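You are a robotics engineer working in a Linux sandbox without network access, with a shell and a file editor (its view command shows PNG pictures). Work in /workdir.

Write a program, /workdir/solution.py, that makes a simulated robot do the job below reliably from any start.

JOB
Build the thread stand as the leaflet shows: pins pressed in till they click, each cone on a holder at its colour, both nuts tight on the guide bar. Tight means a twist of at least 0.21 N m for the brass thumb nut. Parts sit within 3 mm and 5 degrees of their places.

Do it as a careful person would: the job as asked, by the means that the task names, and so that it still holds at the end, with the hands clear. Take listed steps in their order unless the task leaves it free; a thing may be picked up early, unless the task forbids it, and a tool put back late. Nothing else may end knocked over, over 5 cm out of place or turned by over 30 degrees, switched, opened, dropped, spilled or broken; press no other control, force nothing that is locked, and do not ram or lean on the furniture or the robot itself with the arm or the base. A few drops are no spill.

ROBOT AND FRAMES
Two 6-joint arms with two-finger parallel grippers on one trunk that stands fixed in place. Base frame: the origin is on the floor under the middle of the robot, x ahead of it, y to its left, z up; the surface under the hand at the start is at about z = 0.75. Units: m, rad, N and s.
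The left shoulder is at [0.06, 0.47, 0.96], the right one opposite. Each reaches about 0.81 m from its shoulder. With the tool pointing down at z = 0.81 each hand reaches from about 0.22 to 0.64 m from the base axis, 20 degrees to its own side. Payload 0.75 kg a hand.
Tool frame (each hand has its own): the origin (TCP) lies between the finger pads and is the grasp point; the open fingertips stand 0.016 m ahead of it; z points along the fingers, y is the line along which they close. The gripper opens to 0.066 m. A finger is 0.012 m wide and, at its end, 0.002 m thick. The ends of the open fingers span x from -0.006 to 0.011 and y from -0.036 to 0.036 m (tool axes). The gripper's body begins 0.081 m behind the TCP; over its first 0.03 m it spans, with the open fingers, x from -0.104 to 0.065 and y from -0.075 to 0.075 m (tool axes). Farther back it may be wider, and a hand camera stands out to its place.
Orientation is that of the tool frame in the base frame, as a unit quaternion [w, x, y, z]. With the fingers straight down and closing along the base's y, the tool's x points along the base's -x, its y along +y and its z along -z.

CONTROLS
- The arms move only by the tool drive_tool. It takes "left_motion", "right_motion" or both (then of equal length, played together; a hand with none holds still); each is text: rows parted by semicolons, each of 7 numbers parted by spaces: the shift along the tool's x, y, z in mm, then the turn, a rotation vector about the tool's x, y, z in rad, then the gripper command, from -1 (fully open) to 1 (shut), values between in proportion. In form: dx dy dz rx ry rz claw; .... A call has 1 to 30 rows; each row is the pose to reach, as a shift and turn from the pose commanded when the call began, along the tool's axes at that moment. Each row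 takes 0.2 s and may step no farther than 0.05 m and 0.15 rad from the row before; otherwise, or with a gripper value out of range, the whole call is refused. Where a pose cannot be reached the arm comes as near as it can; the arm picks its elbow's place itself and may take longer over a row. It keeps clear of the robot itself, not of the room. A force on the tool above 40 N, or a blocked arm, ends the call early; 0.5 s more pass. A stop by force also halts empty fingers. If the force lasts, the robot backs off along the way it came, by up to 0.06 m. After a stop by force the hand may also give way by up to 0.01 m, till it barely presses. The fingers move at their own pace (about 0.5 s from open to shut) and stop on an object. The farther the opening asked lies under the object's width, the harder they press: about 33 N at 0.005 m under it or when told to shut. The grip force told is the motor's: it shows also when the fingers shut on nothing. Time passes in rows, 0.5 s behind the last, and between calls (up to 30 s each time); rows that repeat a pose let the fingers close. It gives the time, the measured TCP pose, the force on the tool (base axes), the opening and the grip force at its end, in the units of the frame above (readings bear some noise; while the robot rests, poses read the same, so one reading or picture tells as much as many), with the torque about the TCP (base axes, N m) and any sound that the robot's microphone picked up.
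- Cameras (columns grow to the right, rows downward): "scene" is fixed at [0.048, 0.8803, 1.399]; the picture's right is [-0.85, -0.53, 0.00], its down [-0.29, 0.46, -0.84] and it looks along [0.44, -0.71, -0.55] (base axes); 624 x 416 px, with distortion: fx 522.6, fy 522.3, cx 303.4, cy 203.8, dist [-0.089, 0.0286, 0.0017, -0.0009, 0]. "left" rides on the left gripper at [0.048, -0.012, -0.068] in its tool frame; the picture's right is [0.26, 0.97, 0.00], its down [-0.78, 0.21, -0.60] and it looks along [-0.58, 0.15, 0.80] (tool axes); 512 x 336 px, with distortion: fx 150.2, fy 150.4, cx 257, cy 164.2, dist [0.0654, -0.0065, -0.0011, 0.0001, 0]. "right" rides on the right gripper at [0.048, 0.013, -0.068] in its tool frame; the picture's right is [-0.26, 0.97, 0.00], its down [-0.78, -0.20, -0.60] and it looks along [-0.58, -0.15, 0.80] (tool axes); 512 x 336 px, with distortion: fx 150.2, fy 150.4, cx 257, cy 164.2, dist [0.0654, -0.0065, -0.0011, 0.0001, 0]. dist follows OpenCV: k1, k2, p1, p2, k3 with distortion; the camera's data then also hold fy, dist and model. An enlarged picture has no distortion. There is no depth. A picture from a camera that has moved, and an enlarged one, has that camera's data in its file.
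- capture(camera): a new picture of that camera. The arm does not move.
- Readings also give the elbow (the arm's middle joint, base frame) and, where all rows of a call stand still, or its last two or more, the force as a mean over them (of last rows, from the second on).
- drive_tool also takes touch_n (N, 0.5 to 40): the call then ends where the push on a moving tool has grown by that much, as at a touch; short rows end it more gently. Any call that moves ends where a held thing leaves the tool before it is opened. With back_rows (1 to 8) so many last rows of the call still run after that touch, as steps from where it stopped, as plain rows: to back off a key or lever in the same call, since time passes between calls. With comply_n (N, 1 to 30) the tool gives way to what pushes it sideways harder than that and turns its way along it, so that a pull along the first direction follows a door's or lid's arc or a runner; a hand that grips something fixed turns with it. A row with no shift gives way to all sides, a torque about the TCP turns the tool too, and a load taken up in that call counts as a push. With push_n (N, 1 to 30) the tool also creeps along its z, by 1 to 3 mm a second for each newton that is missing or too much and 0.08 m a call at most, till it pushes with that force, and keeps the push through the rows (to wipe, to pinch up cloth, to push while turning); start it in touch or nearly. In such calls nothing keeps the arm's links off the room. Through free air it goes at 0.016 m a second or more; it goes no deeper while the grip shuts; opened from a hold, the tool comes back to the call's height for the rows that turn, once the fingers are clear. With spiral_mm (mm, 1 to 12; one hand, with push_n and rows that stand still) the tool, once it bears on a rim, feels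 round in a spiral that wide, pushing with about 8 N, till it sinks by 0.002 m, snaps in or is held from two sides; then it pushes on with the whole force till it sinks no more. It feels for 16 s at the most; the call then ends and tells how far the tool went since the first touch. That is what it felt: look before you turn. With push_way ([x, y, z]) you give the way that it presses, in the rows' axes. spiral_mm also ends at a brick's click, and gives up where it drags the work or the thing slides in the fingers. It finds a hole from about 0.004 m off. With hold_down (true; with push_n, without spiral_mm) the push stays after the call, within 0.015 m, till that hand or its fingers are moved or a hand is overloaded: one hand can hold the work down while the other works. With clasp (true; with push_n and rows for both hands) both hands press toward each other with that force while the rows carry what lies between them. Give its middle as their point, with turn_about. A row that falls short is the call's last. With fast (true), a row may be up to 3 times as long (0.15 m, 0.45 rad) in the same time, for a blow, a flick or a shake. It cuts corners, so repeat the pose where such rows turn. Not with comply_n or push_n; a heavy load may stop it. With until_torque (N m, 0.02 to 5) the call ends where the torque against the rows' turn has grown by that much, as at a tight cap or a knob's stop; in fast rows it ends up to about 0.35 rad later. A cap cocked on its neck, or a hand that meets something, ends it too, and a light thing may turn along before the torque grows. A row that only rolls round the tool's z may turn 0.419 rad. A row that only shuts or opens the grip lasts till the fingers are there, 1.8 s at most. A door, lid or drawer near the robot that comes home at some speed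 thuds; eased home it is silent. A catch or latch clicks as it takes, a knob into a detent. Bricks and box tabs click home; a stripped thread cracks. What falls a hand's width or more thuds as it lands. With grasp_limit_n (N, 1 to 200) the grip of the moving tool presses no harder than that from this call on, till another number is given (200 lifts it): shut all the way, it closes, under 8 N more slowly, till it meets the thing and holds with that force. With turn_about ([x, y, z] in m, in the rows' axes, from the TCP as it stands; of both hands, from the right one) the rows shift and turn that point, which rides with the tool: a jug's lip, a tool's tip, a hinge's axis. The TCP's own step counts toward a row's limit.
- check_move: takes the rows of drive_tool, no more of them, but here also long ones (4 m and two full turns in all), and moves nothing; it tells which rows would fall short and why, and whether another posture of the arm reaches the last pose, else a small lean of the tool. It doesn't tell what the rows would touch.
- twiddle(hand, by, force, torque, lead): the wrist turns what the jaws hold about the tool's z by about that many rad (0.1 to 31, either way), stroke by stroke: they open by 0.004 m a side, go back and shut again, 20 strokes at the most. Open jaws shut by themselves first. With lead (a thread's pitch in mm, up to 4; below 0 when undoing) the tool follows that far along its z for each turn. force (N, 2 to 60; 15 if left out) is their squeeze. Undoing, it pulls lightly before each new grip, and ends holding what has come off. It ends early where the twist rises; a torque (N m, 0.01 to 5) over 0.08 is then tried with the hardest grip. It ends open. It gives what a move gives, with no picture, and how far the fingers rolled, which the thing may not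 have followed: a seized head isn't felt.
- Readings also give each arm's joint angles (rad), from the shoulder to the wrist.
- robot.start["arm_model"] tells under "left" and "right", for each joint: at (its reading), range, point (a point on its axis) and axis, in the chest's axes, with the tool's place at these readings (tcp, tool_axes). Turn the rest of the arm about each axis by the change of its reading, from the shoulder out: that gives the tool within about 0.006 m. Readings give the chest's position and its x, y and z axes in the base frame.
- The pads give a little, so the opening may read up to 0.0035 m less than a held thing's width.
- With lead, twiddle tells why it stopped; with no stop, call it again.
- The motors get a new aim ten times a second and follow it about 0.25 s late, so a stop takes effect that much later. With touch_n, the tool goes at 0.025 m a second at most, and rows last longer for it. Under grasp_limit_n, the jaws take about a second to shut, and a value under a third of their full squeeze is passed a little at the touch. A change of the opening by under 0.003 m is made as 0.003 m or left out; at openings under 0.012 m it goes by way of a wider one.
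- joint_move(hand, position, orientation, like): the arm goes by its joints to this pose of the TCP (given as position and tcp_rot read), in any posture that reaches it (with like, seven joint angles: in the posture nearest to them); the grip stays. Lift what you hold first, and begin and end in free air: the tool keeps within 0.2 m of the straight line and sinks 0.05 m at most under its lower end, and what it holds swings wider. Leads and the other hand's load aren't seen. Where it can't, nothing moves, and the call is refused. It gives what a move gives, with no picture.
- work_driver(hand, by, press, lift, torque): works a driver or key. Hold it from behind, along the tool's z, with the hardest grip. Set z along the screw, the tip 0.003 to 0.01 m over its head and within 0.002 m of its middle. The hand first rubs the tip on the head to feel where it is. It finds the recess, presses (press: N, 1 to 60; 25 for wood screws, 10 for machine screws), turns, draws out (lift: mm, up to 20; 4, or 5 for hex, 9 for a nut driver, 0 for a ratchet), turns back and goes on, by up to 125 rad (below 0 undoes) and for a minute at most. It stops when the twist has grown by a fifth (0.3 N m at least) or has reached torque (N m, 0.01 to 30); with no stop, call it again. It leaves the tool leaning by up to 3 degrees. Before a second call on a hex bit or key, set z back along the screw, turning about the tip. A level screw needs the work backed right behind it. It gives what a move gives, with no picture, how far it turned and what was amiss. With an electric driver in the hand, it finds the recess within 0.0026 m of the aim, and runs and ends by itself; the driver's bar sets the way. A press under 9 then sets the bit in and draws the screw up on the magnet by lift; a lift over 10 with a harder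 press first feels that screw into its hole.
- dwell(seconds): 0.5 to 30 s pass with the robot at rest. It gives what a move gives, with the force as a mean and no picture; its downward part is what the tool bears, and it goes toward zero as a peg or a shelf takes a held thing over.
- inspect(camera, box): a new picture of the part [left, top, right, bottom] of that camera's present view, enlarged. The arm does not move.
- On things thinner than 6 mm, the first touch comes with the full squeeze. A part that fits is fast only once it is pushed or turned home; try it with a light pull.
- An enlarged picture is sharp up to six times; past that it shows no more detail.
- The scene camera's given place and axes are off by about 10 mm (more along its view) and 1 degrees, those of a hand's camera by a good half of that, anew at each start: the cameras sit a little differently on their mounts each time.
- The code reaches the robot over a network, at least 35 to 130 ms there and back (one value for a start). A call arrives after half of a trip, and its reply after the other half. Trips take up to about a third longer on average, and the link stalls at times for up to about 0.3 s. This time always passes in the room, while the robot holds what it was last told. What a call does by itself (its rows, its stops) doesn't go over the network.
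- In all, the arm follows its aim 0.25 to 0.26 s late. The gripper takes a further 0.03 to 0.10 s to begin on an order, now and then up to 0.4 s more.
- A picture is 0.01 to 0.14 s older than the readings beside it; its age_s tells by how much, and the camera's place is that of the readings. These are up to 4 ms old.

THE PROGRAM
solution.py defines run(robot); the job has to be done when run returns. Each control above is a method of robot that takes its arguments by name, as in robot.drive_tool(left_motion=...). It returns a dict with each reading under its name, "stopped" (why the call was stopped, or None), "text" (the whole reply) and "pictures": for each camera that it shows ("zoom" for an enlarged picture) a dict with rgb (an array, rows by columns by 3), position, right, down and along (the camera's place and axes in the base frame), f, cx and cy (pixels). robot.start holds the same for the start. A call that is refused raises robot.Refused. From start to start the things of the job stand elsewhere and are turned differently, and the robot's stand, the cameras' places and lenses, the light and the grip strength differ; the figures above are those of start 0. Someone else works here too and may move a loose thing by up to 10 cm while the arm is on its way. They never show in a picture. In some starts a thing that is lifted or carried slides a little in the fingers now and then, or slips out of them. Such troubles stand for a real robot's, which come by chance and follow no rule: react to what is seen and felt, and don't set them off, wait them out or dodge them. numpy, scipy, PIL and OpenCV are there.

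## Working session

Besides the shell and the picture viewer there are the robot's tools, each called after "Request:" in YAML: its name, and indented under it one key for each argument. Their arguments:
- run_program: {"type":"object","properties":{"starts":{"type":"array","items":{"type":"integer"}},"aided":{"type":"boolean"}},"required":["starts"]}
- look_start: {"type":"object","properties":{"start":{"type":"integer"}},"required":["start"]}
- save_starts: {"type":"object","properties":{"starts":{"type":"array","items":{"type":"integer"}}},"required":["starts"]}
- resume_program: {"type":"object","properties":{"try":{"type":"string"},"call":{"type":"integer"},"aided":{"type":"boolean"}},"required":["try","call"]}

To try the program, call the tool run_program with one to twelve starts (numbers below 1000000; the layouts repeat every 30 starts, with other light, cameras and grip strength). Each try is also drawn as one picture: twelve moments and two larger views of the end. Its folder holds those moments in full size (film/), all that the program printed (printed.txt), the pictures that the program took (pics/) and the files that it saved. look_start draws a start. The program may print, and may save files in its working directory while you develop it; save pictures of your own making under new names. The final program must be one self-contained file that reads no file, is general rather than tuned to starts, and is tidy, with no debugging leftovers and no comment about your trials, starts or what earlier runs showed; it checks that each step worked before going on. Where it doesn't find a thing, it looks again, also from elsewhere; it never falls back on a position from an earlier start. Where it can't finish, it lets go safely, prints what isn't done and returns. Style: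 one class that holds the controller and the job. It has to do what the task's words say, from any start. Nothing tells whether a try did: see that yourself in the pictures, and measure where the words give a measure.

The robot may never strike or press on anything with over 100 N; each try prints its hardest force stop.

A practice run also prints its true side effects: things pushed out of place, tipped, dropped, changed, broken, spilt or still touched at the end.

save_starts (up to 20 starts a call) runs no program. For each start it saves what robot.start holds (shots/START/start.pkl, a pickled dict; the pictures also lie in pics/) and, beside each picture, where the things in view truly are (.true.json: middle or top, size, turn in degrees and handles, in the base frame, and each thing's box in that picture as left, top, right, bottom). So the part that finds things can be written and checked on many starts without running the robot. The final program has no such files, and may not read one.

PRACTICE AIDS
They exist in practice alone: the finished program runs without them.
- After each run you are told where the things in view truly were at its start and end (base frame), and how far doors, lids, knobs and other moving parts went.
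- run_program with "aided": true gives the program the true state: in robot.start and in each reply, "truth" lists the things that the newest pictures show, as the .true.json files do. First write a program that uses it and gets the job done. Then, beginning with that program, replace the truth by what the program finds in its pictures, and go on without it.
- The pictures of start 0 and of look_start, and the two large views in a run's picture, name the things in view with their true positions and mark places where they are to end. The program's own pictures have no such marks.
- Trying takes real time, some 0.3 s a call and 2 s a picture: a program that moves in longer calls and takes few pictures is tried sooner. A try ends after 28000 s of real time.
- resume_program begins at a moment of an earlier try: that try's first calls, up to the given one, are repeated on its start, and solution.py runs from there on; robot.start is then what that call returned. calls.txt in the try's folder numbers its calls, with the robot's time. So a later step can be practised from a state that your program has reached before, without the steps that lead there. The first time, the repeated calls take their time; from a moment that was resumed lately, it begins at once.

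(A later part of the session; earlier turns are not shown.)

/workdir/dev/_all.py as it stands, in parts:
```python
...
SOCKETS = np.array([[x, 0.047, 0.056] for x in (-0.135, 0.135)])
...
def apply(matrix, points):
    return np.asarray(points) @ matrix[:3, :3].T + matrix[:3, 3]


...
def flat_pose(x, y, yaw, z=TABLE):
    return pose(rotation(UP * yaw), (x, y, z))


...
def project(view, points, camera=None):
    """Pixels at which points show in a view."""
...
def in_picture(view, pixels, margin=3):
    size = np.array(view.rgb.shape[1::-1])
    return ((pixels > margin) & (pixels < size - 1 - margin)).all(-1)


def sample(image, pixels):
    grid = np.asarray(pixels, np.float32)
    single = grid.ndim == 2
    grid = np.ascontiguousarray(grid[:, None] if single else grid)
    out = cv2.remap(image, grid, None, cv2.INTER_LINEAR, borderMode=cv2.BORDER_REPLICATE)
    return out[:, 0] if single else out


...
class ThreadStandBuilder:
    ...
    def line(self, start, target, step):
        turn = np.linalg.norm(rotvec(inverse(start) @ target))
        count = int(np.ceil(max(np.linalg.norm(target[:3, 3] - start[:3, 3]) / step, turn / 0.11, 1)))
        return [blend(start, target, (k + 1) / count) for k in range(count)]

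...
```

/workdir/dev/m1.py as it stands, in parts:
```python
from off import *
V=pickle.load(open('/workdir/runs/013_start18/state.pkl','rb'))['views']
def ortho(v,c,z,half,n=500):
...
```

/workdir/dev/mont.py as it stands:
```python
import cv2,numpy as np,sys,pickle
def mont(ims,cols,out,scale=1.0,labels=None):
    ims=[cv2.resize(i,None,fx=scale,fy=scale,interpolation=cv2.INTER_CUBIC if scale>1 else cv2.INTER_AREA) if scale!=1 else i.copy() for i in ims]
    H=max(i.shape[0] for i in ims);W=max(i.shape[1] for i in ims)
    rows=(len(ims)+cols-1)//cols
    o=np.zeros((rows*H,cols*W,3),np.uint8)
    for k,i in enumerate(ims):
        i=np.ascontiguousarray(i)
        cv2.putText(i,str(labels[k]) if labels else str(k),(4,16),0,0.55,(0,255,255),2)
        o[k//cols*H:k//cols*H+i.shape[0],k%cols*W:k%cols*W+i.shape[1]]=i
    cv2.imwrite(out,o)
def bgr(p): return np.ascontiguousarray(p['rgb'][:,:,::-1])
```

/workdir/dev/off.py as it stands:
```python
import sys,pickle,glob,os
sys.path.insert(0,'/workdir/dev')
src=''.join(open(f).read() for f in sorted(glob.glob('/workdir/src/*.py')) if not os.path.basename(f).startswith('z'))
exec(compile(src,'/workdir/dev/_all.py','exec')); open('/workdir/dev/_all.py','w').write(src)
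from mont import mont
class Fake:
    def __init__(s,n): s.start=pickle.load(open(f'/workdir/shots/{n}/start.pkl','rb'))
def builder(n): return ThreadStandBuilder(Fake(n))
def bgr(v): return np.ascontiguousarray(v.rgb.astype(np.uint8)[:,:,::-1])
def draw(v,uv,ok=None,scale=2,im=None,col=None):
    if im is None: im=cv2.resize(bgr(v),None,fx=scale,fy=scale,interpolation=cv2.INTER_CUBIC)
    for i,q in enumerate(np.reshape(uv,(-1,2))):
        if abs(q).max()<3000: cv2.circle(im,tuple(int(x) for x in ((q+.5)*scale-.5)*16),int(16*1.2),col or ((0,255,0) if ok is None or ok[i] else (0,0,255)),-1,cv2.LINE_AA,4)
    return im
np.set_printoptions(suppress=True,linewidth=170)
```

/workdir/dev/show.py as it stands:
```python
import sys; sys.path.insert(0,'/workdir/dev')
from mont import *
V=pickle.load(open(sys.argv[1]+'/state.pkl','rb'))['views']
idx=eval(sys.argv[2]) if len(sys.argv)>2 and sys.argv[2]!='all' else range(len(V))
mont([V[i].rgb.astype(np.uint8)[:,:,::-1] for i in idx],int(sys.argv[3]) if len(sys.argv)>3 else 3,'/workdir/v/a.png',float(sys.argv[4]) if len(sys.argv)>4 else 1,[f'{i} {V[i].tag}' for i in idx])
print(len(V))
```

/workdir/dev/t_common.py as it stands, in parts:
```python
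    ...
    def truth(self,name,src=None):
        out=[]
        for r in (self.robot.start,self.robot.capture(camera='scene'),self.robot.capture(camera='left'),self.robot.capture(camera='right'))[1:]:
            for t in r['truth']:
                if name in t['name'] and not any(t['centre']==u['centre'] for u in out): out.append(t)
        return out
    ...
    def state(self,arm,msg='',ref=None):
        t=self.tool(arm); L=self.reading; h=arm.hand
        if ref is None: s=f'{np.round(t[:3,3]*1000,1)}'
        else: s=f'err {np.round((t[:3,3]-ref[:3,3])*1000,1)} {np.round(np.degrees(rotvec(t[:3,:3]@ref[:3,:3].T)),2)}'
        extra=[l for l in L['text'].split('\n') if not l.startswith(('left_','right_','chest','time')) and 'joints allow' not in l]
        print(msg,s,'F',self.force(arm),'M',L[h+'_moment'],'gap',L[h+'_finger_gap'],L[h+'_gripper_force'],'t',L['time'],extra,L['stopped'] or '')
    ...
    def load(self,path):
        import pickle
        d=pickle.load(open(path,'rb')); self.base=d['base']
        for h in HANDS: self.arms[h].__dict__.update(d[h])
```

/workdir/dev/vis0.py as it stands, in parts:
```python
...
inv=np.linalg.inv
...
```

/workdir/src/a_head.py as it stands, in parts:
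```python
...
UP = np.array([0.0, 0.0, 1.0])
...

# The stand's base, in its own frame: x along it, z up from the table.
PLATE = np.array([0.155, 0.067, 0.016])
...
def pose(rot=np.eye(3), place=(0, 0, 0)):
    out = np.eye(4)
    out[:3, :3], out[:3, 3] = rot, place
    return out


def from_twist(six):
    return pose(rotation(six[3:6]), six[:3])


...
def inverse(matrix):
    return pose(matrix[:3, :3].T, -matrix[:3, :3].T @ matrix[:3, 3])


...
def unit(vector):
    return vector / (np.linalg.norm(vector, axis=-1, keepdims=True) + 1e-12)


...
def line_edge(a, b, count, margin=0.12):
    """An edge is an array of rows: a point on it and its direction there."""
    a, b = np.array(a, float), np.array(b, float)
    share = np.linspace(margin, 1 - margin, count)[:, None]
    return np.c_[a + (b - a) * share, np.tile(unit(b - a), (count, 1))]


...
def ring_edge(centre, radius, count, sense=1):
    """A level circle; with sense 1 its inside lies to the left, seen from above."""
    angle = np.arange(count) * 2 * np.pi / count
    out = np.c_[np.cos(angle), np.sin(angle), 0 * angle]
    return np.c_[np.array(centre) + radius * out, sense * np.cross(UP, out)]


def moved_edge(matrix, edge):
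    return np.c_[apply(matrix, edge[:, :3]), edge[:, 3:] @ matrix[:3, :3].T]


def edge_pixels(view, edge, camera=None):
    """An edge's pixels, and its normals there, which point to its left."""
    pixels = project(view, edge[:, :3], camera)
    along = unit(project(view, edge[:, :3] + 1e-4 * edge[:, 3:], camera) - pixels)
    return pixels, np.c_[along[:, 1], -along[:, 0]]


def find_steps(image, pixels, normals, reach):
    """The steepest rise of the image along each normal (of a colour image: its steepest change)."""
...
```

View /workdir/v/a.png

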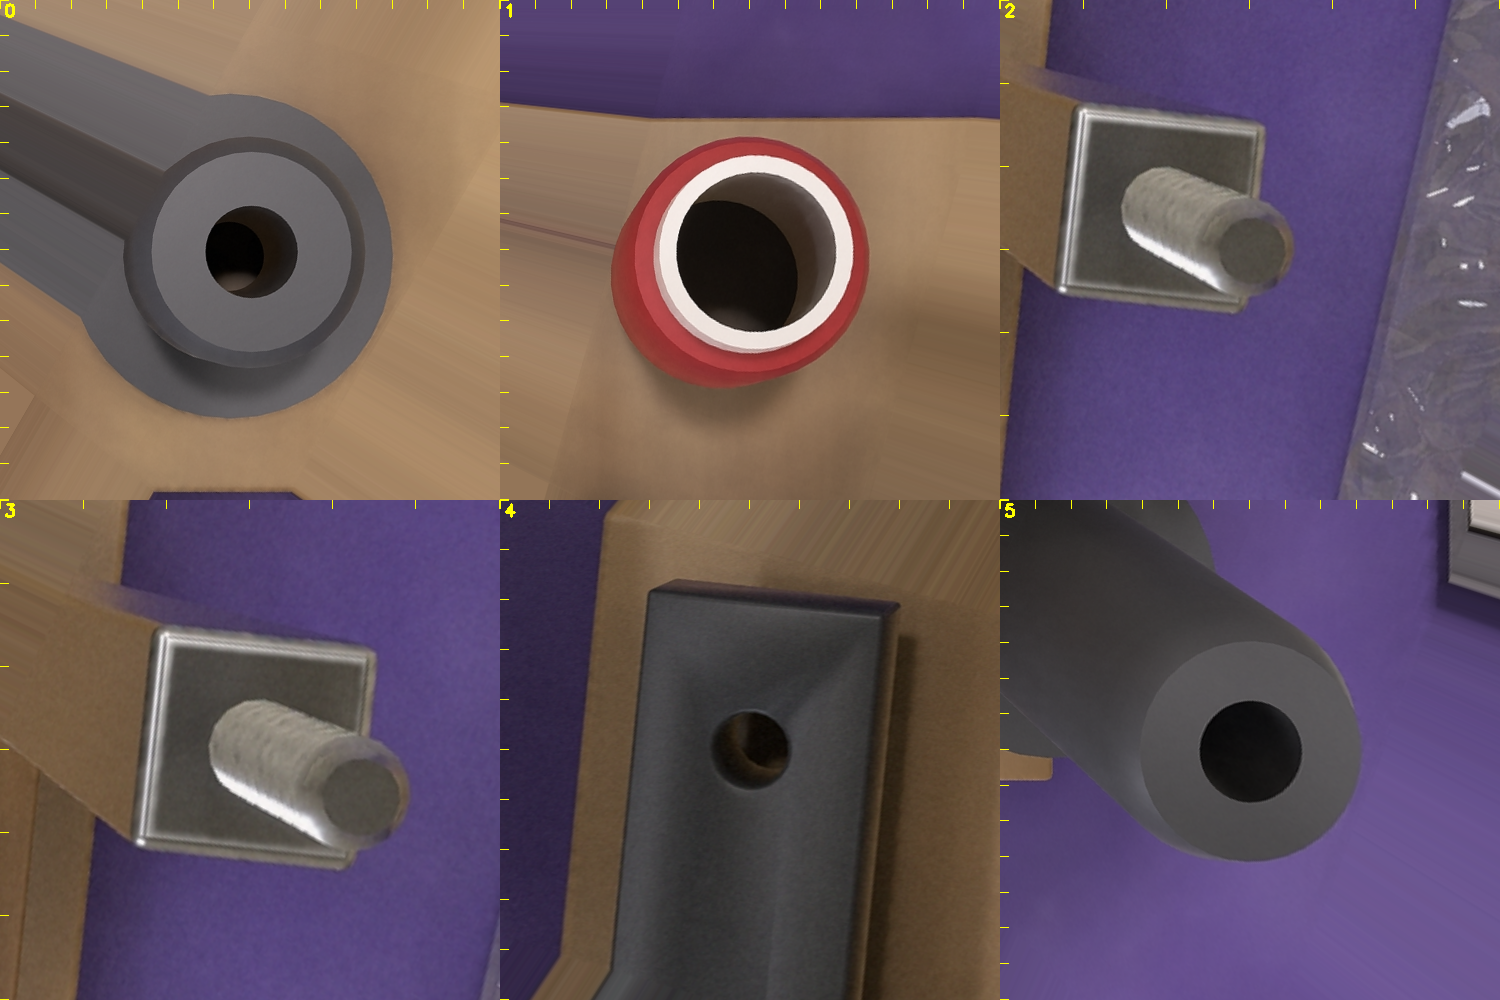

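```bash
cd /workdir; cat > dev/m2.py <<'E'
from off import *
V=pickle.load(open('/workdir/runs/013_start18/state.pkl','rb'))['views']
def ortho(v,T,xr,yr,res=0.0006):
    gx=np.arange(*xr,res); gy=np.arange(yr[1],yr[0],-res); X,Y=np.meshgrid(gx,gy)
    P=apply(T,np.stack([X,Y,0*X],-1)); u=project(v,P)
    im=(sample(v.rgb,u)*in_picture(v,u,0)[...,None]).astype(np.uint8)[:,:,::-1].copy()
    for k in np.arange(-0.5,0.5,0.01):
        L=14 if abs(k*20-round(k*20))<1e-6 else 6
        p=int(round((k-xr[0])/res)); cv2.line(im,(p,0),(p,L),(0,255,255)); q=int(round((yr[1]-k)/res)); cv2.line(im,(0,q),(L,q),(0,255,255))
        if L>6: cv2.putText(im,f'{k*1000:.0f}',(p-10,28),0,0.4,(0,255,255)); cv2.putText(im,f'{k*1000:.0f}',(16,q+4),0,0.4,(0,255,255))
    return im
B=flat_pose(0.224,-0.425,np.radians(-96),0.758)
a=ortho(V[10],B,(-0.2,0.22),(-0.07,0.19))
b=ortho(V[7],B,(-0.2,0.22),(-0.07,0.19))
c=ortho(V[11],B,(-0.2,0.22),(-0.07,0.19))
d=ortho(V[18],flat_pose(0.24,0.175,0,0.758),(-0.09,0.33),(-0.08,0.18))
mont([a,b,c,d],2,'/workdir/v/a.png')
E
cd dev; python3 m2.py
```

```text
(no output)
```

View /workdir/v/a.png

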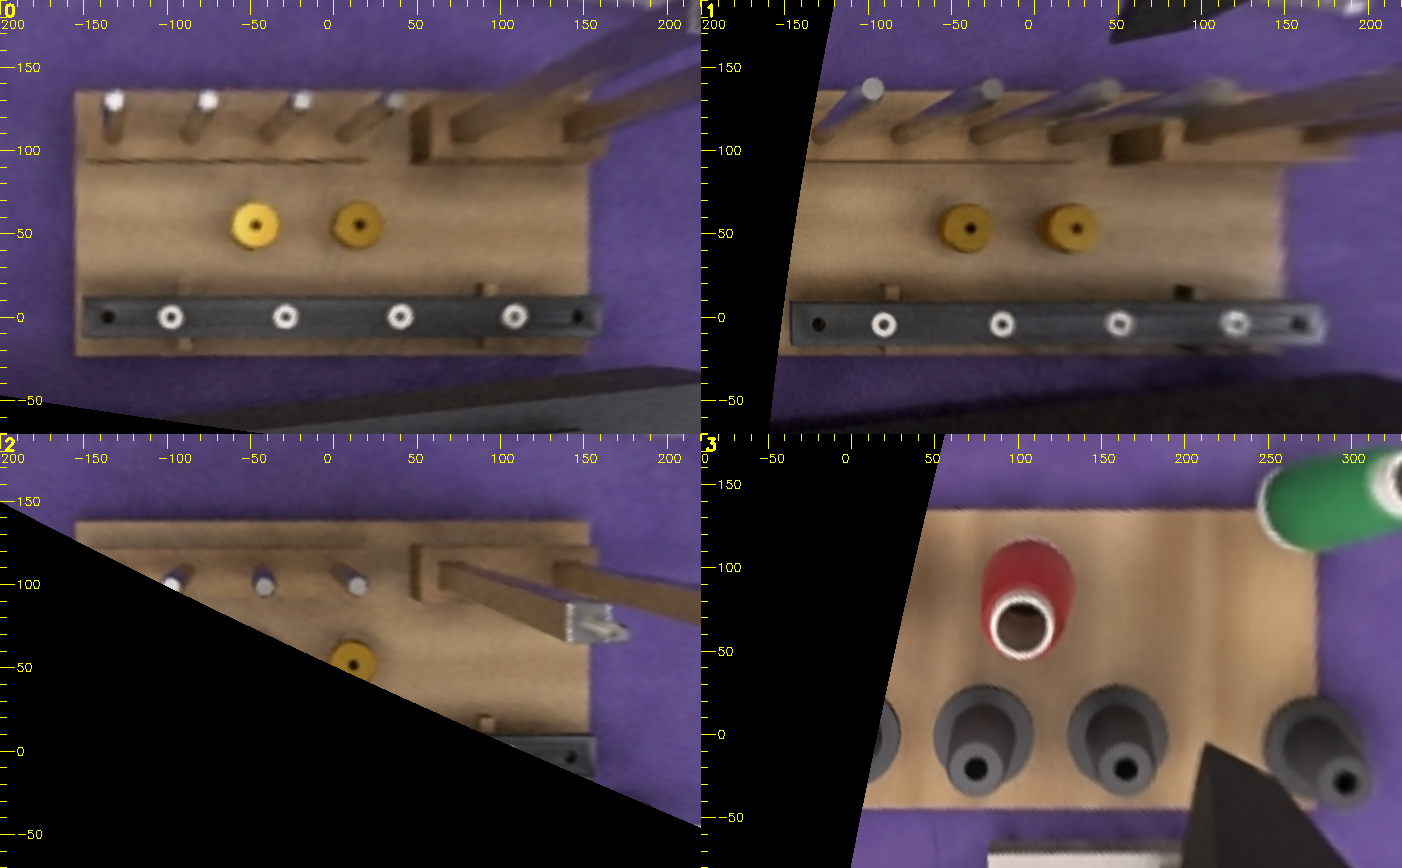

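```bash
cd /workdir; cat > dev/lay.py <<'E'
import re,numpy as np
def layouts():
    L={};cur=None
    for l in open('/workdir/truth.txt'):
        if l.startswith('---'): cur=L.setdefault(int(l.split()[1]),[]); continue
        m=re.match(r'\s*(.*?) (\[.*?\]) (\[.*?\]) (\S+) (\S+) (\[.*?\])',l)
        if m: cur.append(dict(name=m[1],c=np.array(eval(m[2])),size=eval(m[3]),yaw=float(m[4]),tilt=float(m[5]),z=eval(m[6])))
    return L
E
cat > dev/m3.py <<'E'
from off import *
from lay import *
L=layouts(); ims=[]
for n,T in L.items():
    im=np.full((290,470,3),255,np.uint8)
    def px(p): return (int(235-(p[1])*330),int(290-(p[0]-0.0)*330))
    def poly(P,col,t=1): cv2.polylines(im,[np.array([px(p) for p in P])],True,col,t,cv2.LINE_AA)
    def rect(M,x0,x1,y0,y1,col,t=1): poly(apply(M,[[x0,y0,0],[x1,y0,0],[x1,y1,0],[x0,y1,0]]),col,t)
    for s in (1,-1): cv2.circle(im,px((0.06,s*0.47)),int(0.58*330),(200,200,255))
    cv2.line(im,px((0.18,1)),px((0.18,-1)),(200,200,200))
    H=[t for t in T if 'holder' in t['name']]
    bar=[t for t in T if 'bar' in t['name']]; pins=[t for t in T if 'pin' in t['name']]
    for t in T:
        M=flat_pose(*t['c'][:2],np.radians(t['yaw']))
        if 'base' in t['name']:
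            rect(M,-.155,.155,-.067,.067,(0,0,0),2)
            for s in SOCKETS: cv2.circle(im,px(apply(M,s)),4,(0,0,0),-1)
        elif 'bar' in t['name']: rect(M,-.15,.15,-.012,.012,(90,90,90))
        elif 'holder' in t['name']: cv2.circle(im,px(t['c']),10,(90,90,90),1 if t['tilt']<3 else 3)
        elif 'cone' in t['name']: cv2.circle(im,px(t['c']),9,dict(r=(0,0,255),y=(0,200,255),g=(0,160,0),b=(255,0,0))[t['name'][0]],-1 if t['tilt']<30 else 2)
        elif 'nut' in t['name']: cv2.circle(im,px(t['c']),4,(0,160,220),-1)
        else: cv2.circle(im,px(t['c']),2,(0,0,0),-1)
    if pins:
        p=pins[0]; M=flat_pose(*p['c'][:2],np.radians(p['yaw']))@flat_pose(0.131,-0.106,0,0); rect(M,-.155,.153,-.023,.137,(60,120,180))
    for k,h in enumerate(H):
        if abs(h['yaw']+90)<12 and h['tilt']<1 and len(H)==4 and abs(h['z'][0]-0.758)<1e-3:
            M=flat_pose(*h['c'][:2],np.radians(h['yaw']+90))@flat_pose(-0.08*k,0,0,0); rect(M,-.04,.28,-.045,.135,(60,120,180)); break
    ims.append(im[30:250])
mont(ims,4,'/workdir/v/a.png',0.85)
E
cd dev; python3 m3.py
```

```text
(no output)
```

View /workdir/v/a.png

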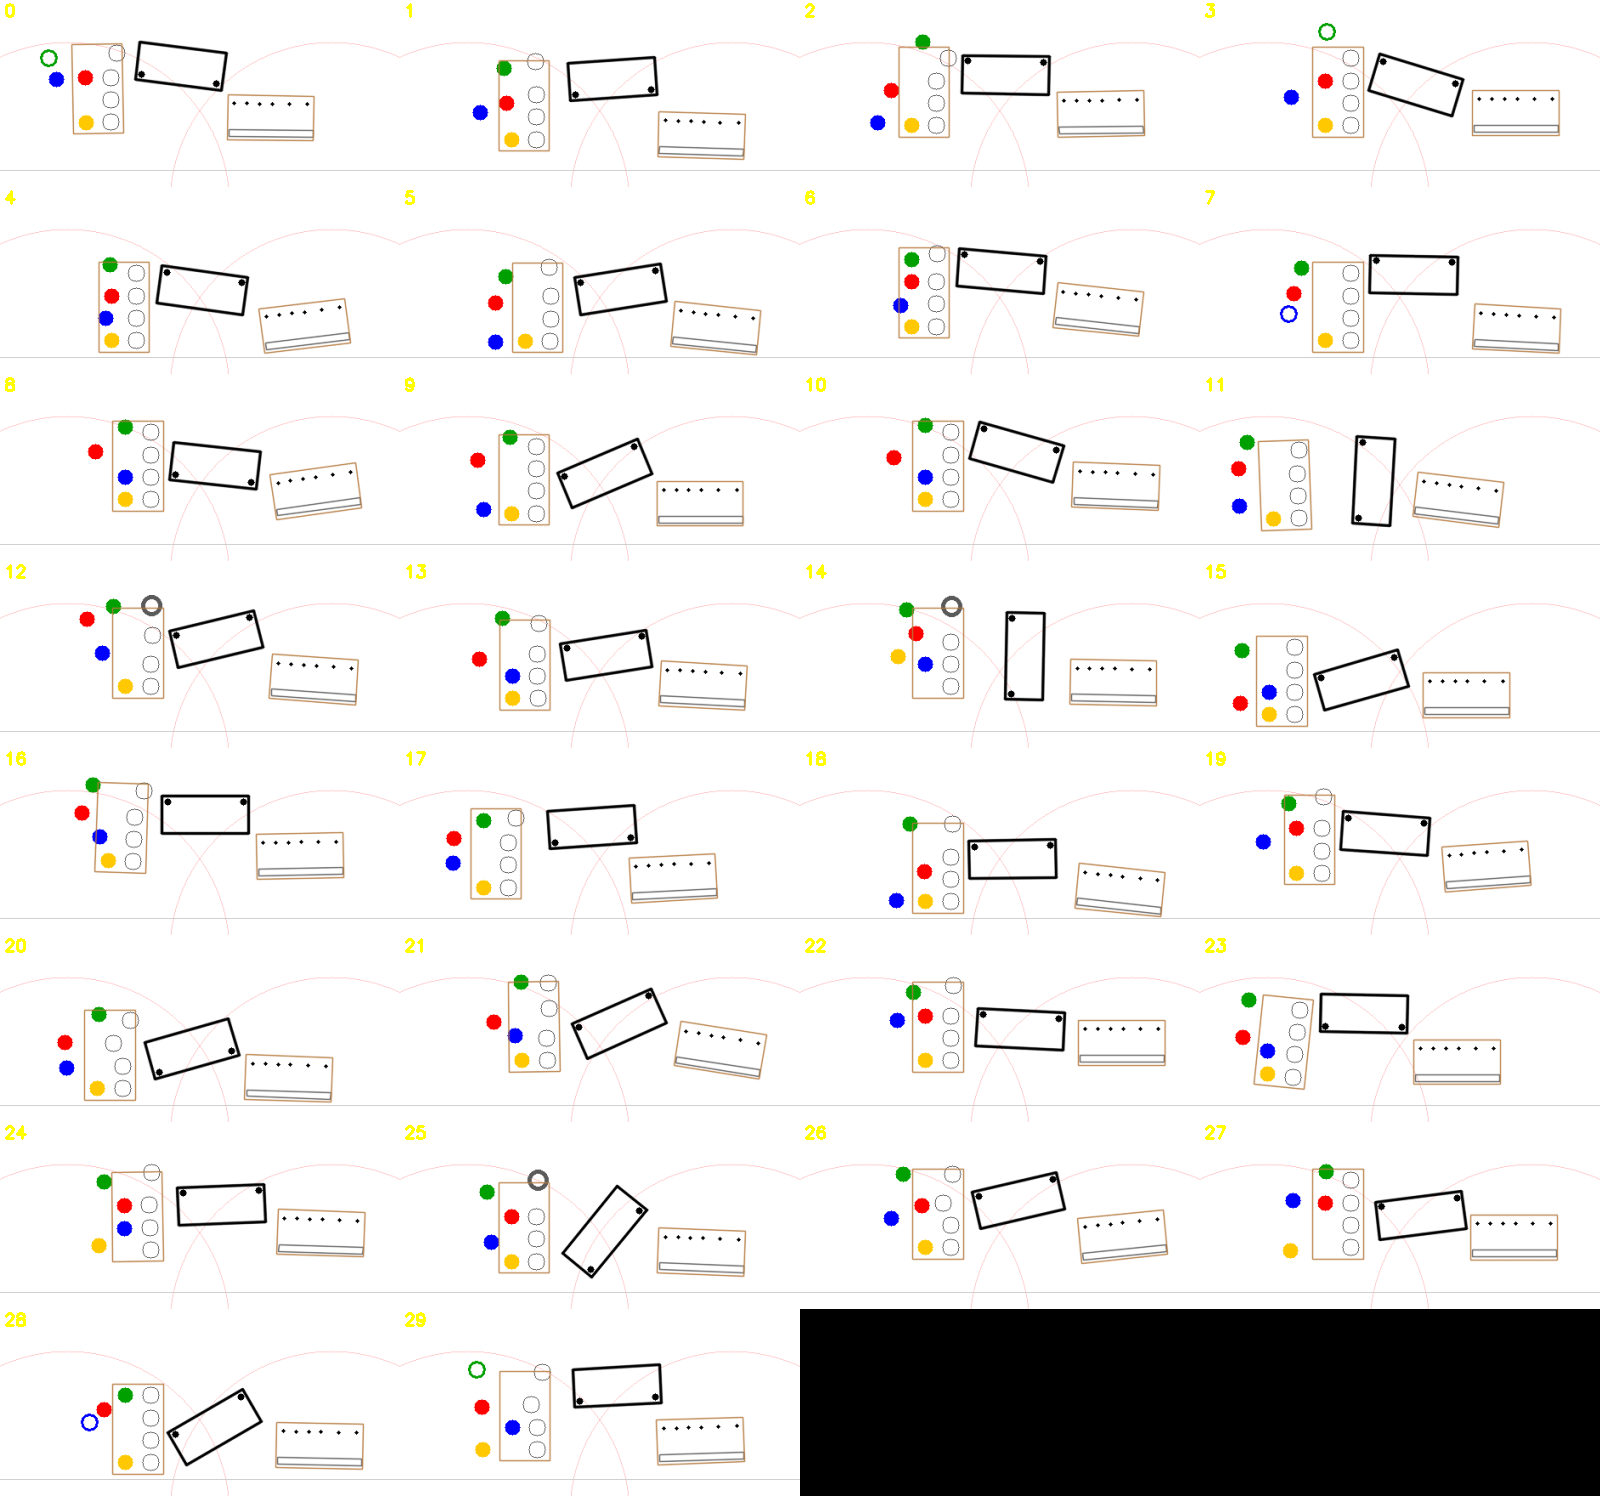

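```bash
cd /workdir; python3 dev/show.py runs/010_start18 all 3 0.9; python3 -c "
import pickle,numpy as np
s=pickle.load(open('shots/18/start.pkl','rb'))
m=s['arm_model']['right']
for k in m: print(k,np.round(m[k],3).tolist())
"
```

```text
16
at [0.897, 0.239, 0.0, 1.438, 0.0, 1.478, 0.893]
range [[-3.054, 3.054], [-1.815, 1.222], [0.0, 0.0], [0.035, 3.107], [-3.054, 3.054], [-1.833, 2.199], [-3.054, 3.054]]
point [[0.06, -0.47, -0.048], [0.06, -0.47, 0.0], [0.06, -0.47, 0.0], [0.14, -0.369, 0.277], [0.264, -0.214, 0.256], [0.326, -0.136, 0.245], [0.325, -0.137, 0.14]]
axis [[0.0, 0.0, 1.0], [-0.782, 0.624, 0.0], [0.0, 0.0, 0.0], [-0.782, 0.624, 0.0], [0.62, 0.777, -0.107], [-0.782, 0.624, 0.0], [-0.009, -0.012, -1.0]]Traceback (most recent call last):
  File "<string>", line 5, in <module>
    for k in m: print(k,np.round(m[k],3).tolist())
                        ~~~~~~~~^^^^^^^^
    return _wrapfunc(a, 'round', decimals=decimals, out=out)
    return _wrapit(obj, method, *args, **kwds)
    result = getattr(arr, method)(*args, **kwds)
numpy._core._exceptions._UFuncOutputCastingError: Cannot cast ufunc 'multiply' output from dtype('float64') to dtype('bool') with casting rule 'same_kind'
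```

View /workdir/v/a.png

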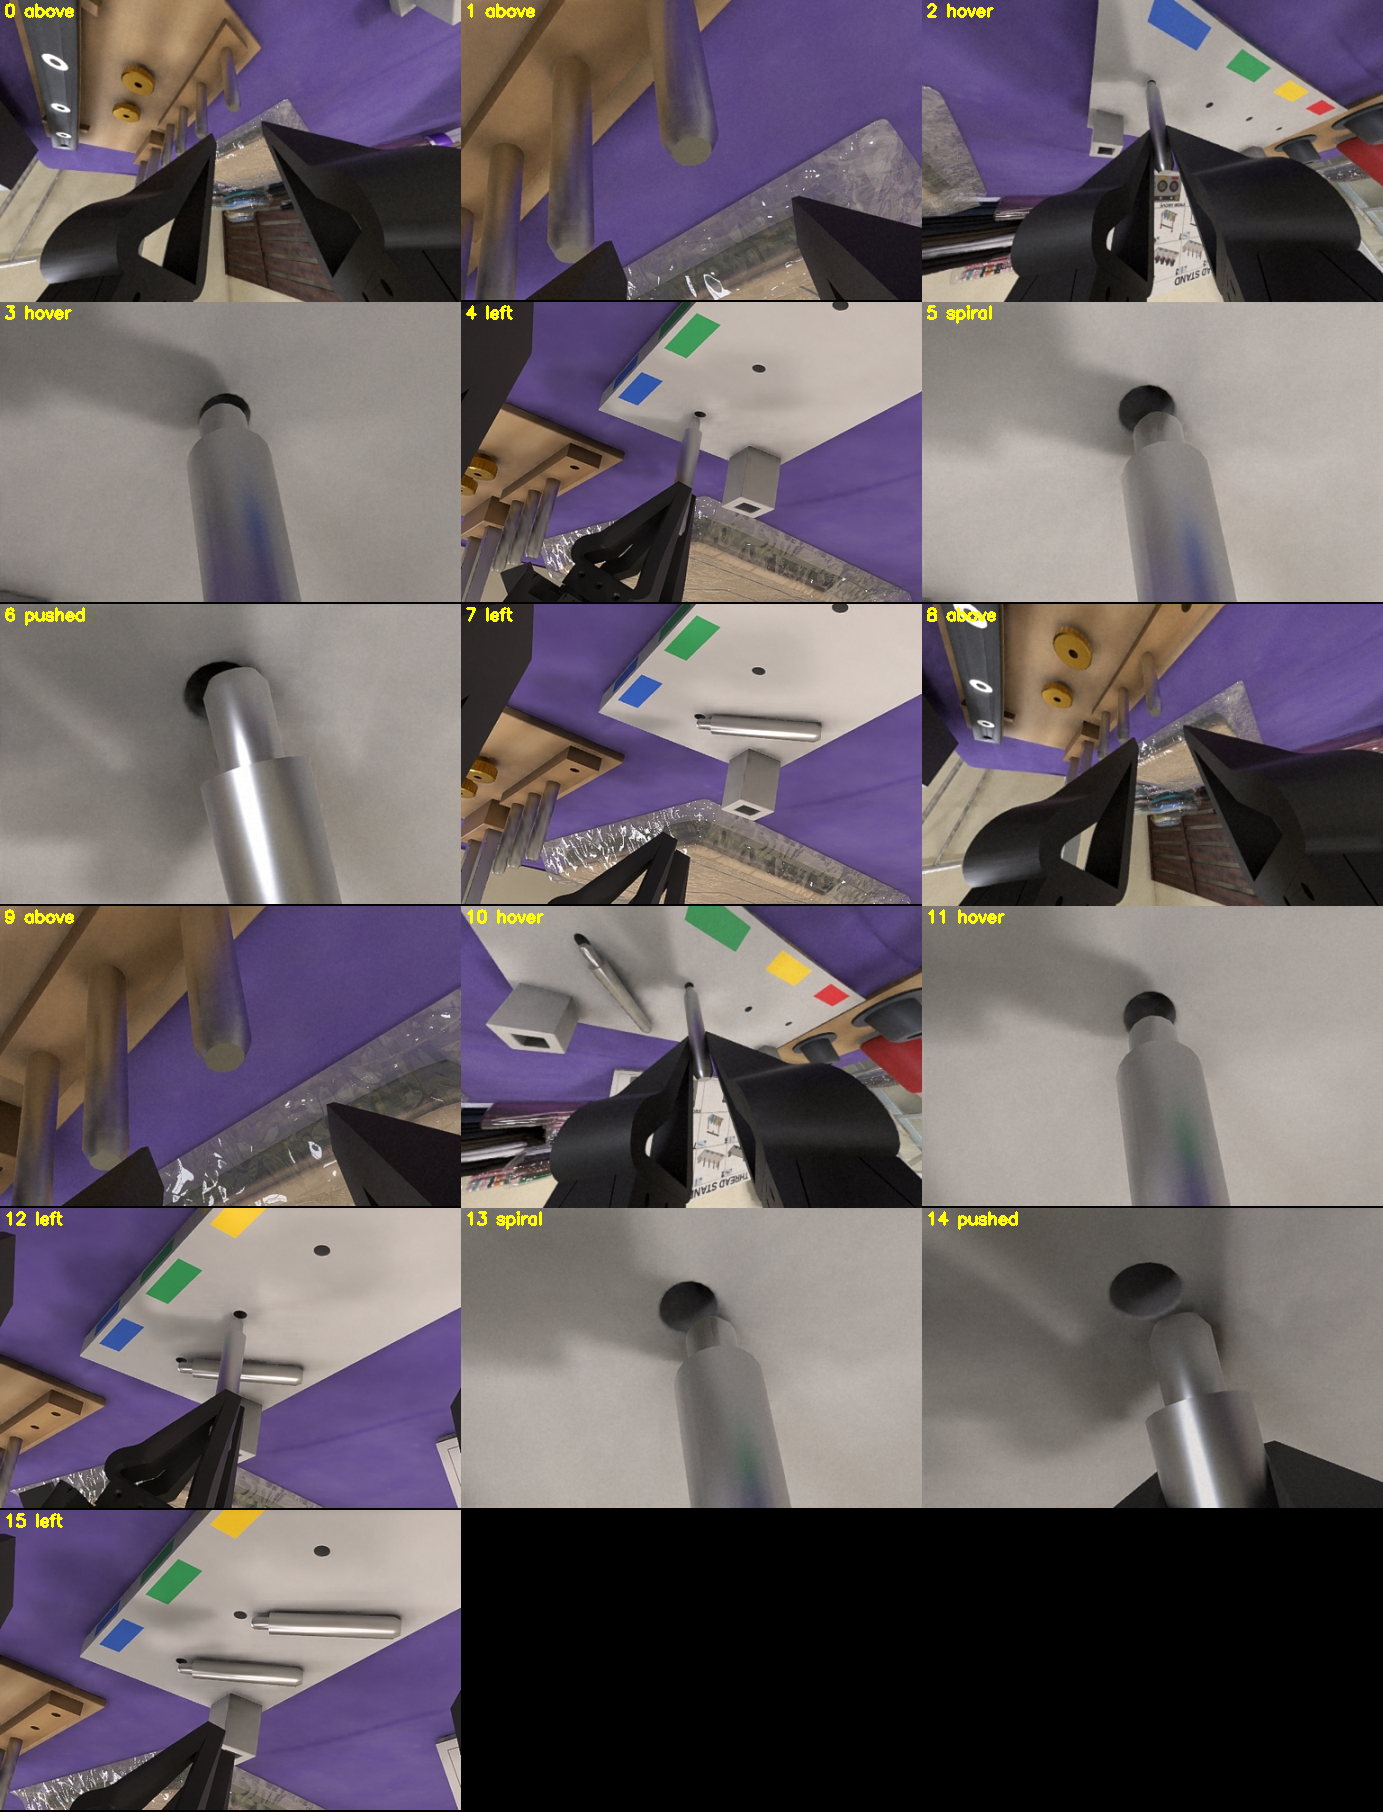

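```bash
cd /workdir; cat dev/vis0.py | head -60; cat > src/a2_shapes.py <<'E'


# -------------------------------------------------------------------- shapes of the parts

def make_shape(profile, rings=(), spacing=0.004):
    """A solid from its sections (z, half width, squareness[, half length]) in mm, foot first.

    rings are circles (x, z, radius, facing up or down) on its flat faces.
    """
    table = np.array([(*row, row[1])[:4] if len(row) > 2 else (*row, 0, row[1]) for row in profile], float)
    z, half_y, square, half_x = (table * [0.001, 0.001, 1, 0.001]).T
    angle = np.arange(32) * np.pi / 16
    circle = np.c_[np.cos(angle), np.sin(angle)]
    outline = np.where(square[:, None, None] > 0, circle / np.abs(circle).max(1)[:, None], circle)
    grid = np.dstack([outline * np.c_[half_x, half_y][:, None], np.tile(z[:, None], 32)])
    ahead = np.roll(grid, -1, 1)
    faces = unit(np.cross(ahead[:-1] - grid[1:], ahead[1:] - grid[:-1]))
    capped = np.concatenate([np.tile(-UP, (1, 32, 1)), faces, np.tile(UP, (1, 32, 1))])
    segments = np.vstack([np.dstack([grid, ahead, capped[:-1], capped[1:]]).reshape(-1, 12),
                          np.dstack([grid[:-1], grid[1:], np.roll(faces, 1, 1), faces]).reshape(-1, 12)])
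    edges = []
    for a, b, one, other in segments.reshape(-1, 4, 3):
        count = int(np.ceil(np.linalg.norm(b - a) / spacing))
        if count and one @ other < 0.9999:
            edge = line_edge(a, b, count, 0.5 / count)
            edges.append(np.c_[edge, np.tile(np.r_[one, other, np.linalg.norm(b - a) / count], (count, 1))])
    for x, height, radius, facing in rings:
        edge = ring_edge(np.array([x, 0, height]) / 1000, radius / 1000, 24)
        edges.append(np.c_[edge, np.tile(np.r_[facing * UP, -facing * UP * 1e-3, radius / 3800], (24, 1))])
    return SimpleNamespace(z=z + 1e-7 * np.arange(len(z)), half_x=half_x, half_y=half_y, square=square,
                           height=z[-1], edges=np.vstack(edges), grid=grid)


def inside(shape, points, skin):
    """Whether points, in the shape's frame, lie deeper in it than skin."""
    x, y, z = np.moveaxis(points, -1, 0)
    deep = np.ones(z.shape, bool)
    for level in (z - skin, z + skin):
        u = np.abs(x) / np.maximum(np.interp(level, shape.z, shape.half_x, 0, 0) - skin, 1e-9)
        v = np.abs(y) / np.maximum(np.interp(level, shape.z, shape.half_y, 0, 0) - skin, 1e-9)
        deep &= np.where(np.interp(level, shape.z, shape.square) > 0.5, np.maximum(u, v), np.hypot(u, v)) < 1
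    return deep


def visible_edges(shape, place, eye):
    """The outlines and sharp edges of a shape at a place as seen from eye, and the length of each."""
    edges = shape.edges
    sight = unit(apply(inverse(place), eye) - edges[:, :3])
    one, other = (sight * edges[:, 6:9]).sum(1) > 0, (sight * edges[:, 9:12]).sum(1) > 0
    sharp = (edges[:, 6:9] * edges[:, 9:12]).sum(1) < 0.85
    painted = np.linalg.norm(edges[:, 9:12], axis=1) < 0.5
    keep = np.where(painted, one, (one != other) | (sharp & one))
    edges, sight = edges[keep], sight[keep]
    steps = np.geomspace(0.0006, 0.12, 30)
    clear = ~inside(shape, edges[:, None, :3] + sight[:, None] * steps[:, None], 0.0002).any(1)
    return moved_edge(place, edges[clear, :6]), edges[clear, 12]


SHAPES = {
    "pin": make_shape([(0, 2.3), (1.2, 3.5), (12, 3.5), (12, 6), (76, 6), (80, 4)], spacing=0.002),
    "holder": make_shape([(0, 30), (4, 30), (4, 19.5), (39, 17), (43, 14)], [(0, 43, 6.5, 1), (0, 0, 6.5, -1)]),
    "cone": make_shape([(0, 25), (6, 24.4), (6, 25.5), (9, 27.5), (95, 18.5), (98, 16.5), (98, 14.8), (106, 14)],
                       [(0, 106, 11.3, 1), (0, 0, 22.5, -1)]),
    "mast": make_shape([(0, 7, 1), (180, 7, 1), (180, 3), (205, 3), (206, 2.1)]),
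    "bar": make_shape([(0, 12, 1, 150), (8, 12, 1, 150)],
                      [(x, 8, 4, 1) for x in (-135, 135)] + [(x, 8, 7, 1) for x in (-99, -33, 33, 99)], 0.008),
    "nut": make_shape([(0, 8), (6, 8), (6, 12), (16, 12)], [(0, 16, 3, 1)], 0.002),
}


# -------------------------------------------------------------------- fitting shapes to pictures

def finger_mask(view):
    """The pixels that the gripper's own fingers cover."""
    mask = np.zeros(view.rgb.shape[:2], np.uint8)
    outline = np.array(FINGER) / 1000
    for side in (-1, 1):
        points = apply(view.tool, (outline + [0, view.gap / 2, 0]) * [1, side, 1])
        hull = cv2.convexHull(np.clip(project(view, points), -5000, 5000).astype(np.int32))
        cv2.fillConvexPoly(mask, hull, 1)
    return mask


def edge_distances(view):
    """For each of 8 directions, how many pixels it is to the nearest edge that runs that way."""
    if not hasattr(view, "distances"):
        smooth = cv2.GaussianBlur(view.rgb, (0, 0), 1.1)
        gx, gy = (cv2.Sobel(smooth, cv2.CV_32F, k, 1 - k) for k in (1, 0))
        xx, yy, xy = ((a * b).sum(2) for a, b in ((gx, gx), (gy, gy), (gx, gy)))
        angle, size = 0.5 * np.arctan2(2 * xy, xx - yy), 4 * np.sqrt(xx + yy)
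        floor = max(np.percentile(size, 25), 6)
        edges = cv2.Canny((size * np.cos(angle)).astype(np.int16), (size * np.sin(angle)).astype(np.int16),
                          2.5 * floor, 5 * floor, L2gradient=True) > 0
        view.noise = floor / 32
        view.distances = np.array([
            cv2.distanceTransform((~(edges & (np.cos(2 * angle - k * np.pi / 4) > 0.77))).astype(np.uint8),
                                  cv2.DIST_L2, 3) for k in range(8)])
    return view.distances


def usable_edges(view, shape, place, balls):
    """The edges of a shape that a view can show, past the fingers and the balls, with their weights."""
    eye = view.pose[:3, 3]
    edge, length = visible_edges(shape, place, eye)
    pixels = project(view, edge[:, :3])
    if not hasattr(view, "fingers"):
        view.fingers = finger_mask(view)
    keep = in_picture(view, pixels) & (apply(inverse(view.pose), edge[:, :3])[:, 2] > 0.02)
    keep[keep] = view.fingers[tuple(pixels[keep, ::-1].astype(int).T)] == 0
    if len(balls):
        sight, depth = unit(edge[:, :3] - eye), np.linalg.norm(edge[:, :3] - eye, axis=1)
        along = sight @ (balls[:, :3] - eye).T
        miss = ((balls[:, :3] - eye) ** 2).sum(1) - along ** 2
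        keep &= ~((miss < balls[:, 3] ** 2) & (along > 0) & (along < depth[:, None] - balls[:, 3])).any(1)
    edge, length = edge[keep], length[keep]
    span = np.linalg.norm(project(view, edge[:, :3] + edge[:, 3:] * length[:, None]) - pixels[keep], axis=1)
    return edge, np.minimum(span / 5, 1)


def fit_shape(views, shape, guess, frame, spread, balls=(), seed=0):
    """The pose of a shape near guess that best explains the edges in the views.

    spread tells how far it may lie off, along and about the axes of frame. The result holds the
    pose, the share of the shape's edges that were found there, and how many these are.
    """
    random, spread = np.random.default_rng(seed), np.array(spread, float)

    def placed(x):
        return frame @ from_twist(x * spread) @ inverse(frame) @ guess

    def linearised(x):
        rows = []
        for view in views:
            edge, weight = usable_edges(view, shape, placed(x), balls)
            pixels, normals = edge_pixels(view, edge)
            local = apply(inverse(placed(x)), edge[:, :3])
            slopes = [(project(view, apply(placed(x + d), local)) - pixels) / 0.01 for d in 0.01 * np.eye(6)]
            if len(edge):
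                rows.append((view, pixels, normals, np.stack(slopes, -1), weight))
        return rows

    x, cloud = np.zeros(6), random.normal(size=(2400, 6)) * 1.2
    for shrink in 0.6 ** np.arange(7):
        rows, cost, total = linearised(x), np.zeros(len(cloud)), 1e-9
        for view, pixels, normals, slopes, weight in rows:
            pick = random.permutation(len(pixels))[:130]
            maps = edge_distances(view)
            way = np.round(np.arctan2(normals[pick, 1], normals[pick, 0]) * 8 / np.pi).astype(int) % 8
            moved = (pixels[pick, :, None] + slopes[pick] @ (cloud - x).T + 0.5).astype(int)
            distance = maps[way[:, None], np.clip(moved[:, 1], 0, maps.shape[1] - 1),
                            np.clip(moved[:, 0], 0, maps.shape[2] - 1)]
            limit = np.clip(0.5 * shrink * np.sqrt((slopes ** 2).sum(2).mean()), 2.5, 14)
            cost += weight[pick] @ np.minimum(distance / limit, 1)
            total += weight[pick].sum()
        best = cloud[np.argsort(cost / total + 0.004 * (cloud ** 2).sum(1))[:40]]
        x = best[0]
        cloud = np.vstack([best, best[random.integers(0, 40, 900)] + 0.3 * shrink * random.normal(size=(900, 6))
                           + 0.3 * (best[random.integers(0, 40, 900)] - best[random.integers(0, 40, 900)])])

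    share, count, doubt = 0.0, 0.0, np.eye(6)
    for reach in (3, 2, 2):
        rows = linearised(x)
        if not rows:
            break
        miss, slope, weight, strong = [], [], [], []
        for view, pixels, normals, slopes, weights in rows:
            found, strength = find_steps(view.rgb, pixels, normals, reach)
            miss.append(((found - pixels) * normals).sum(1))
            slope.append((slopes * normals[:, :, None]).sum(1))
            weight.append(weights)
            strong.append(strength > 2.5 * view.noise)
        miss, slope, weight, strong = (np.concatenate(rows) for rows in (miss, slope, weight, strong))
        step = np.zeros(6)
        for _ in range(5):
            trust = weight * strong / (1 + ((miss - slope @ step) / (0.35 * reach)) ** 2) ** 2
            doubt = np.linalg.inv(slope.T @ (slope * trust[:, None]) + np.eye(6))
            step = doubt @ (slope.T @ (trust * miss) - x)
        x = x + step
        count = (weight * strong * (np.abs(miss - slope @ step) < 1.2)).sum()
        share = count / (weight.sum() + 1e-9)
    return SimpleNamespace(pose=placed(x), share=share, count=count, strain=np.linalg.norm(x * (spread > 0)),
                           doubt=np.sqrt(np.diag(doubt)) * spread)
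E
mv src/a_head.py src/a1_head.py
python3 - <<'E'
s=open('/workdir/src/a1_head.py').read()
s=s.replace('''# The stand's base,''','''# Corners of a finger in the tool's frame (mm), y counted from its gripping face.
FINGER = [(x, y, z) for z, half, thick in ((17, 7.5, 4), (-20, 14, 18), (-45, 20, 34))
          for x in (-half, half) for y in (-0.5, thick)]

# The stand's base,''')
open('/workdir/src/a1_head.py','w').write(s)
E
cat > dev/f1.py <<'E'
from off import *
V=pickle.load(open('/workdir/runs/010_start18/state.pkl','rb'))['views']
W=pickle.load(open('/workdir/runs/013_start18/state.pkl','rb'))['views']
ims=[]
for v in (V[0],V[1],V[2],W[10],W[12],W[18]):
    m=finger_mask(v); im=np.clip(bgr(v).astype(float)**0.6*9,0,255).astype(np.uint8)
    cs,_=cv2.findContours(m,cv2.RETR_LIST,cv2.CHAIN_APPROX_NONE); cv2.drawContours(im,cs,-1,(0,255,0),1); ims.append(im); print(v.gap)
mont(ims,3,'/workdir/v/a.png')
E
cd dev; python3 f1.py
```

```text
import numpy as np, cv2, json, pickle
from scipy.spatial.transform import Rotation as Rot
from scipy.optimize import least_squares
from scipy import ndimage
def rv(v): return Rot.from_rotvec(v).as_matrix()
def T(R=np.eye(3),p=(0,0,0)):
    M=np.eye(4);M[:3,:3]=R;M[:3,3]=p;return M
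def se(v): return T(rv(v[3:6]),v[:3])
def unse(M): return np.r_[M[:3,3],Rot.from_matrix(M[:3,:3]).as_rotvec()]
def ap(M,P): return np.asarray(P)@M[:3,:3].T+M[:3,3]
inv=np.linalg.inv
class Cam:
    def __init__(s,p):
        s.rgb=p['rgb']; s.f=p['f']; s.fy=p.get('fy',p['f']); s.cx=p['cx']; s.cy=p['cy']
        s.dist=np.array(p.get('dist',np.zeros(5)),float)
        R=np.array([p['right'],p['down'],p['along']]).T
        u,_,vt=np.linalg.svd(R); s.T=T(u@vt,p['position'])
        s.K=np.array([[s.f,0,s.cx],[0,s.fy,s.cy],[0,0,1]])
        s.img=s.rgb.astype(np.float32)
    def pc(s,Q):
        z=np.maximum(Q[...,2],1e-4);x=Q[...,0]/z;y=Q[...,1]/z
        k1,k2,p1,p2,k3=s.dist; r2=np.minimum(x*x+y*y,5); d=1+k1*r2+k2*r2*r2
        return np.stack([s.f*(x*d+2*p1*x*y+p2*(r2+2*x*x))+s.cx,s.fy*(y*d+p1*(r2+2*y*y)+2*p2*x*y)+s.cy],-1)
    def proj(s,P,Tc=None): return s.pc(ap(inv(s.T if Tc is None else Tc),P))
    def ray(s,uv):
        uv=np.asarray(uv,float).reshape(-1,1,2)
        n=cv2.undistortPointsIter(uv,s.K,s.dist,None,None,(3,50,1e-9))[:,0]
        return np.c_[n,np.ones(len(n))]
    def plane(s,uv,z,Tc=None):
        Tc=s.T if Tc is None else Tc
        d=s.ray(uv)@Tc[:3,:3].T; o=Tc[:3,3]
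        return o+d*((z-o[2])/d[:,2])[:,None]
def loadpic(path):
    j=json.load(open(path.replace('.png','.json'))); j['rgb']=cv2.imread(path)[:,:,::-1].copy(); return j
def sample(img,uv):
    uv=np.asarray(uv,np.float32)
    return cv2.remap(img,np.ascontiguousarray(uv[...,0]),np.ascontiguousarray(uv[...,1]),cv2.INTER_LINEAR,borderMode=cv2.BORDER_REPLICATE)
def ortho(c,Tc,z,x0,x1,y0,y1,res):
    X,Y=np.meshgrid(np.arange(x0,x1,res),np.arange(y1,y0,-res))
    return sample(c.rgb,c.proj(np.stack([X,Y,np.full_like(X,z)],-1),Tc))
def seg(a,b,n,m=0.12):
    a=np.array(a,float);b=np.array(b,float);t=np.linspace(m,1-m,n)[:,None]
    return a+(b-a)*t,np.tile((b-a)/np.linalg.norm(b-a),(n,1))
def rect(cx,cy,z,hx,hy,nx,ny,sign=1,m=0.15):
    """ccw seen from above for sign=1"""
    c=[(cx-hx,cy-hy,z),(cx+hx,cy-hy,z),(cx+hx,cy+hy,z),(cx-hx,cy+hy,z)]
    o=[seg(c[i],c[(i+1)%4],(nx,ny)[i%2],m) for i in range(4)]
    return np.vstack([a for a,b in o]),sign*np.vstack([b for a,b in o])
def circ(cx,cy,z,r,n,sign=1):
    a=np.arange(n)*2*np.pi/n
    return np.c_[cx+r*np.cos(a),cy+r*np.sin(a),np.full(n,z)],sign*np.c_[-np.sin(a),np.cos(a),np.zeros(n)]
def cat(l): return np.vstack([a for a,b in l]),np.vstack([b for a,b in l])
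def find_edges(feat,uv,nrm,r,sig=0.8):
    """strongest rise of feat along nrm; returns offset, strength"""
    t=np.arange(-r-2,r+2.01,0.5); tg=np.c_[-nrm[:,1],nrm[:,0]]
    pr=0
    for k in (-1,0,1): pr=pr+sample(feat,uv[:,None]+nrm[:,None]*t[None,:,None]+k*tg[:,None])/3
    g=ndimage.gaussian_filter1d(pr,sig*2,axis=1,order=1)*2
    w=g*np.exp(-0.5*(t/(r*1.0))**2); w[:,:4]=0; w[:,-4:]=0
    pk=np.zeros_like(g,bool); pk[:,1:-1]=(g[:,1:-1]>=g[:,:-2])&(g[:,1:-1]>=g[:,2:])
0.035
0.035
0.0104
0.0659
0.0659
0.0659
```

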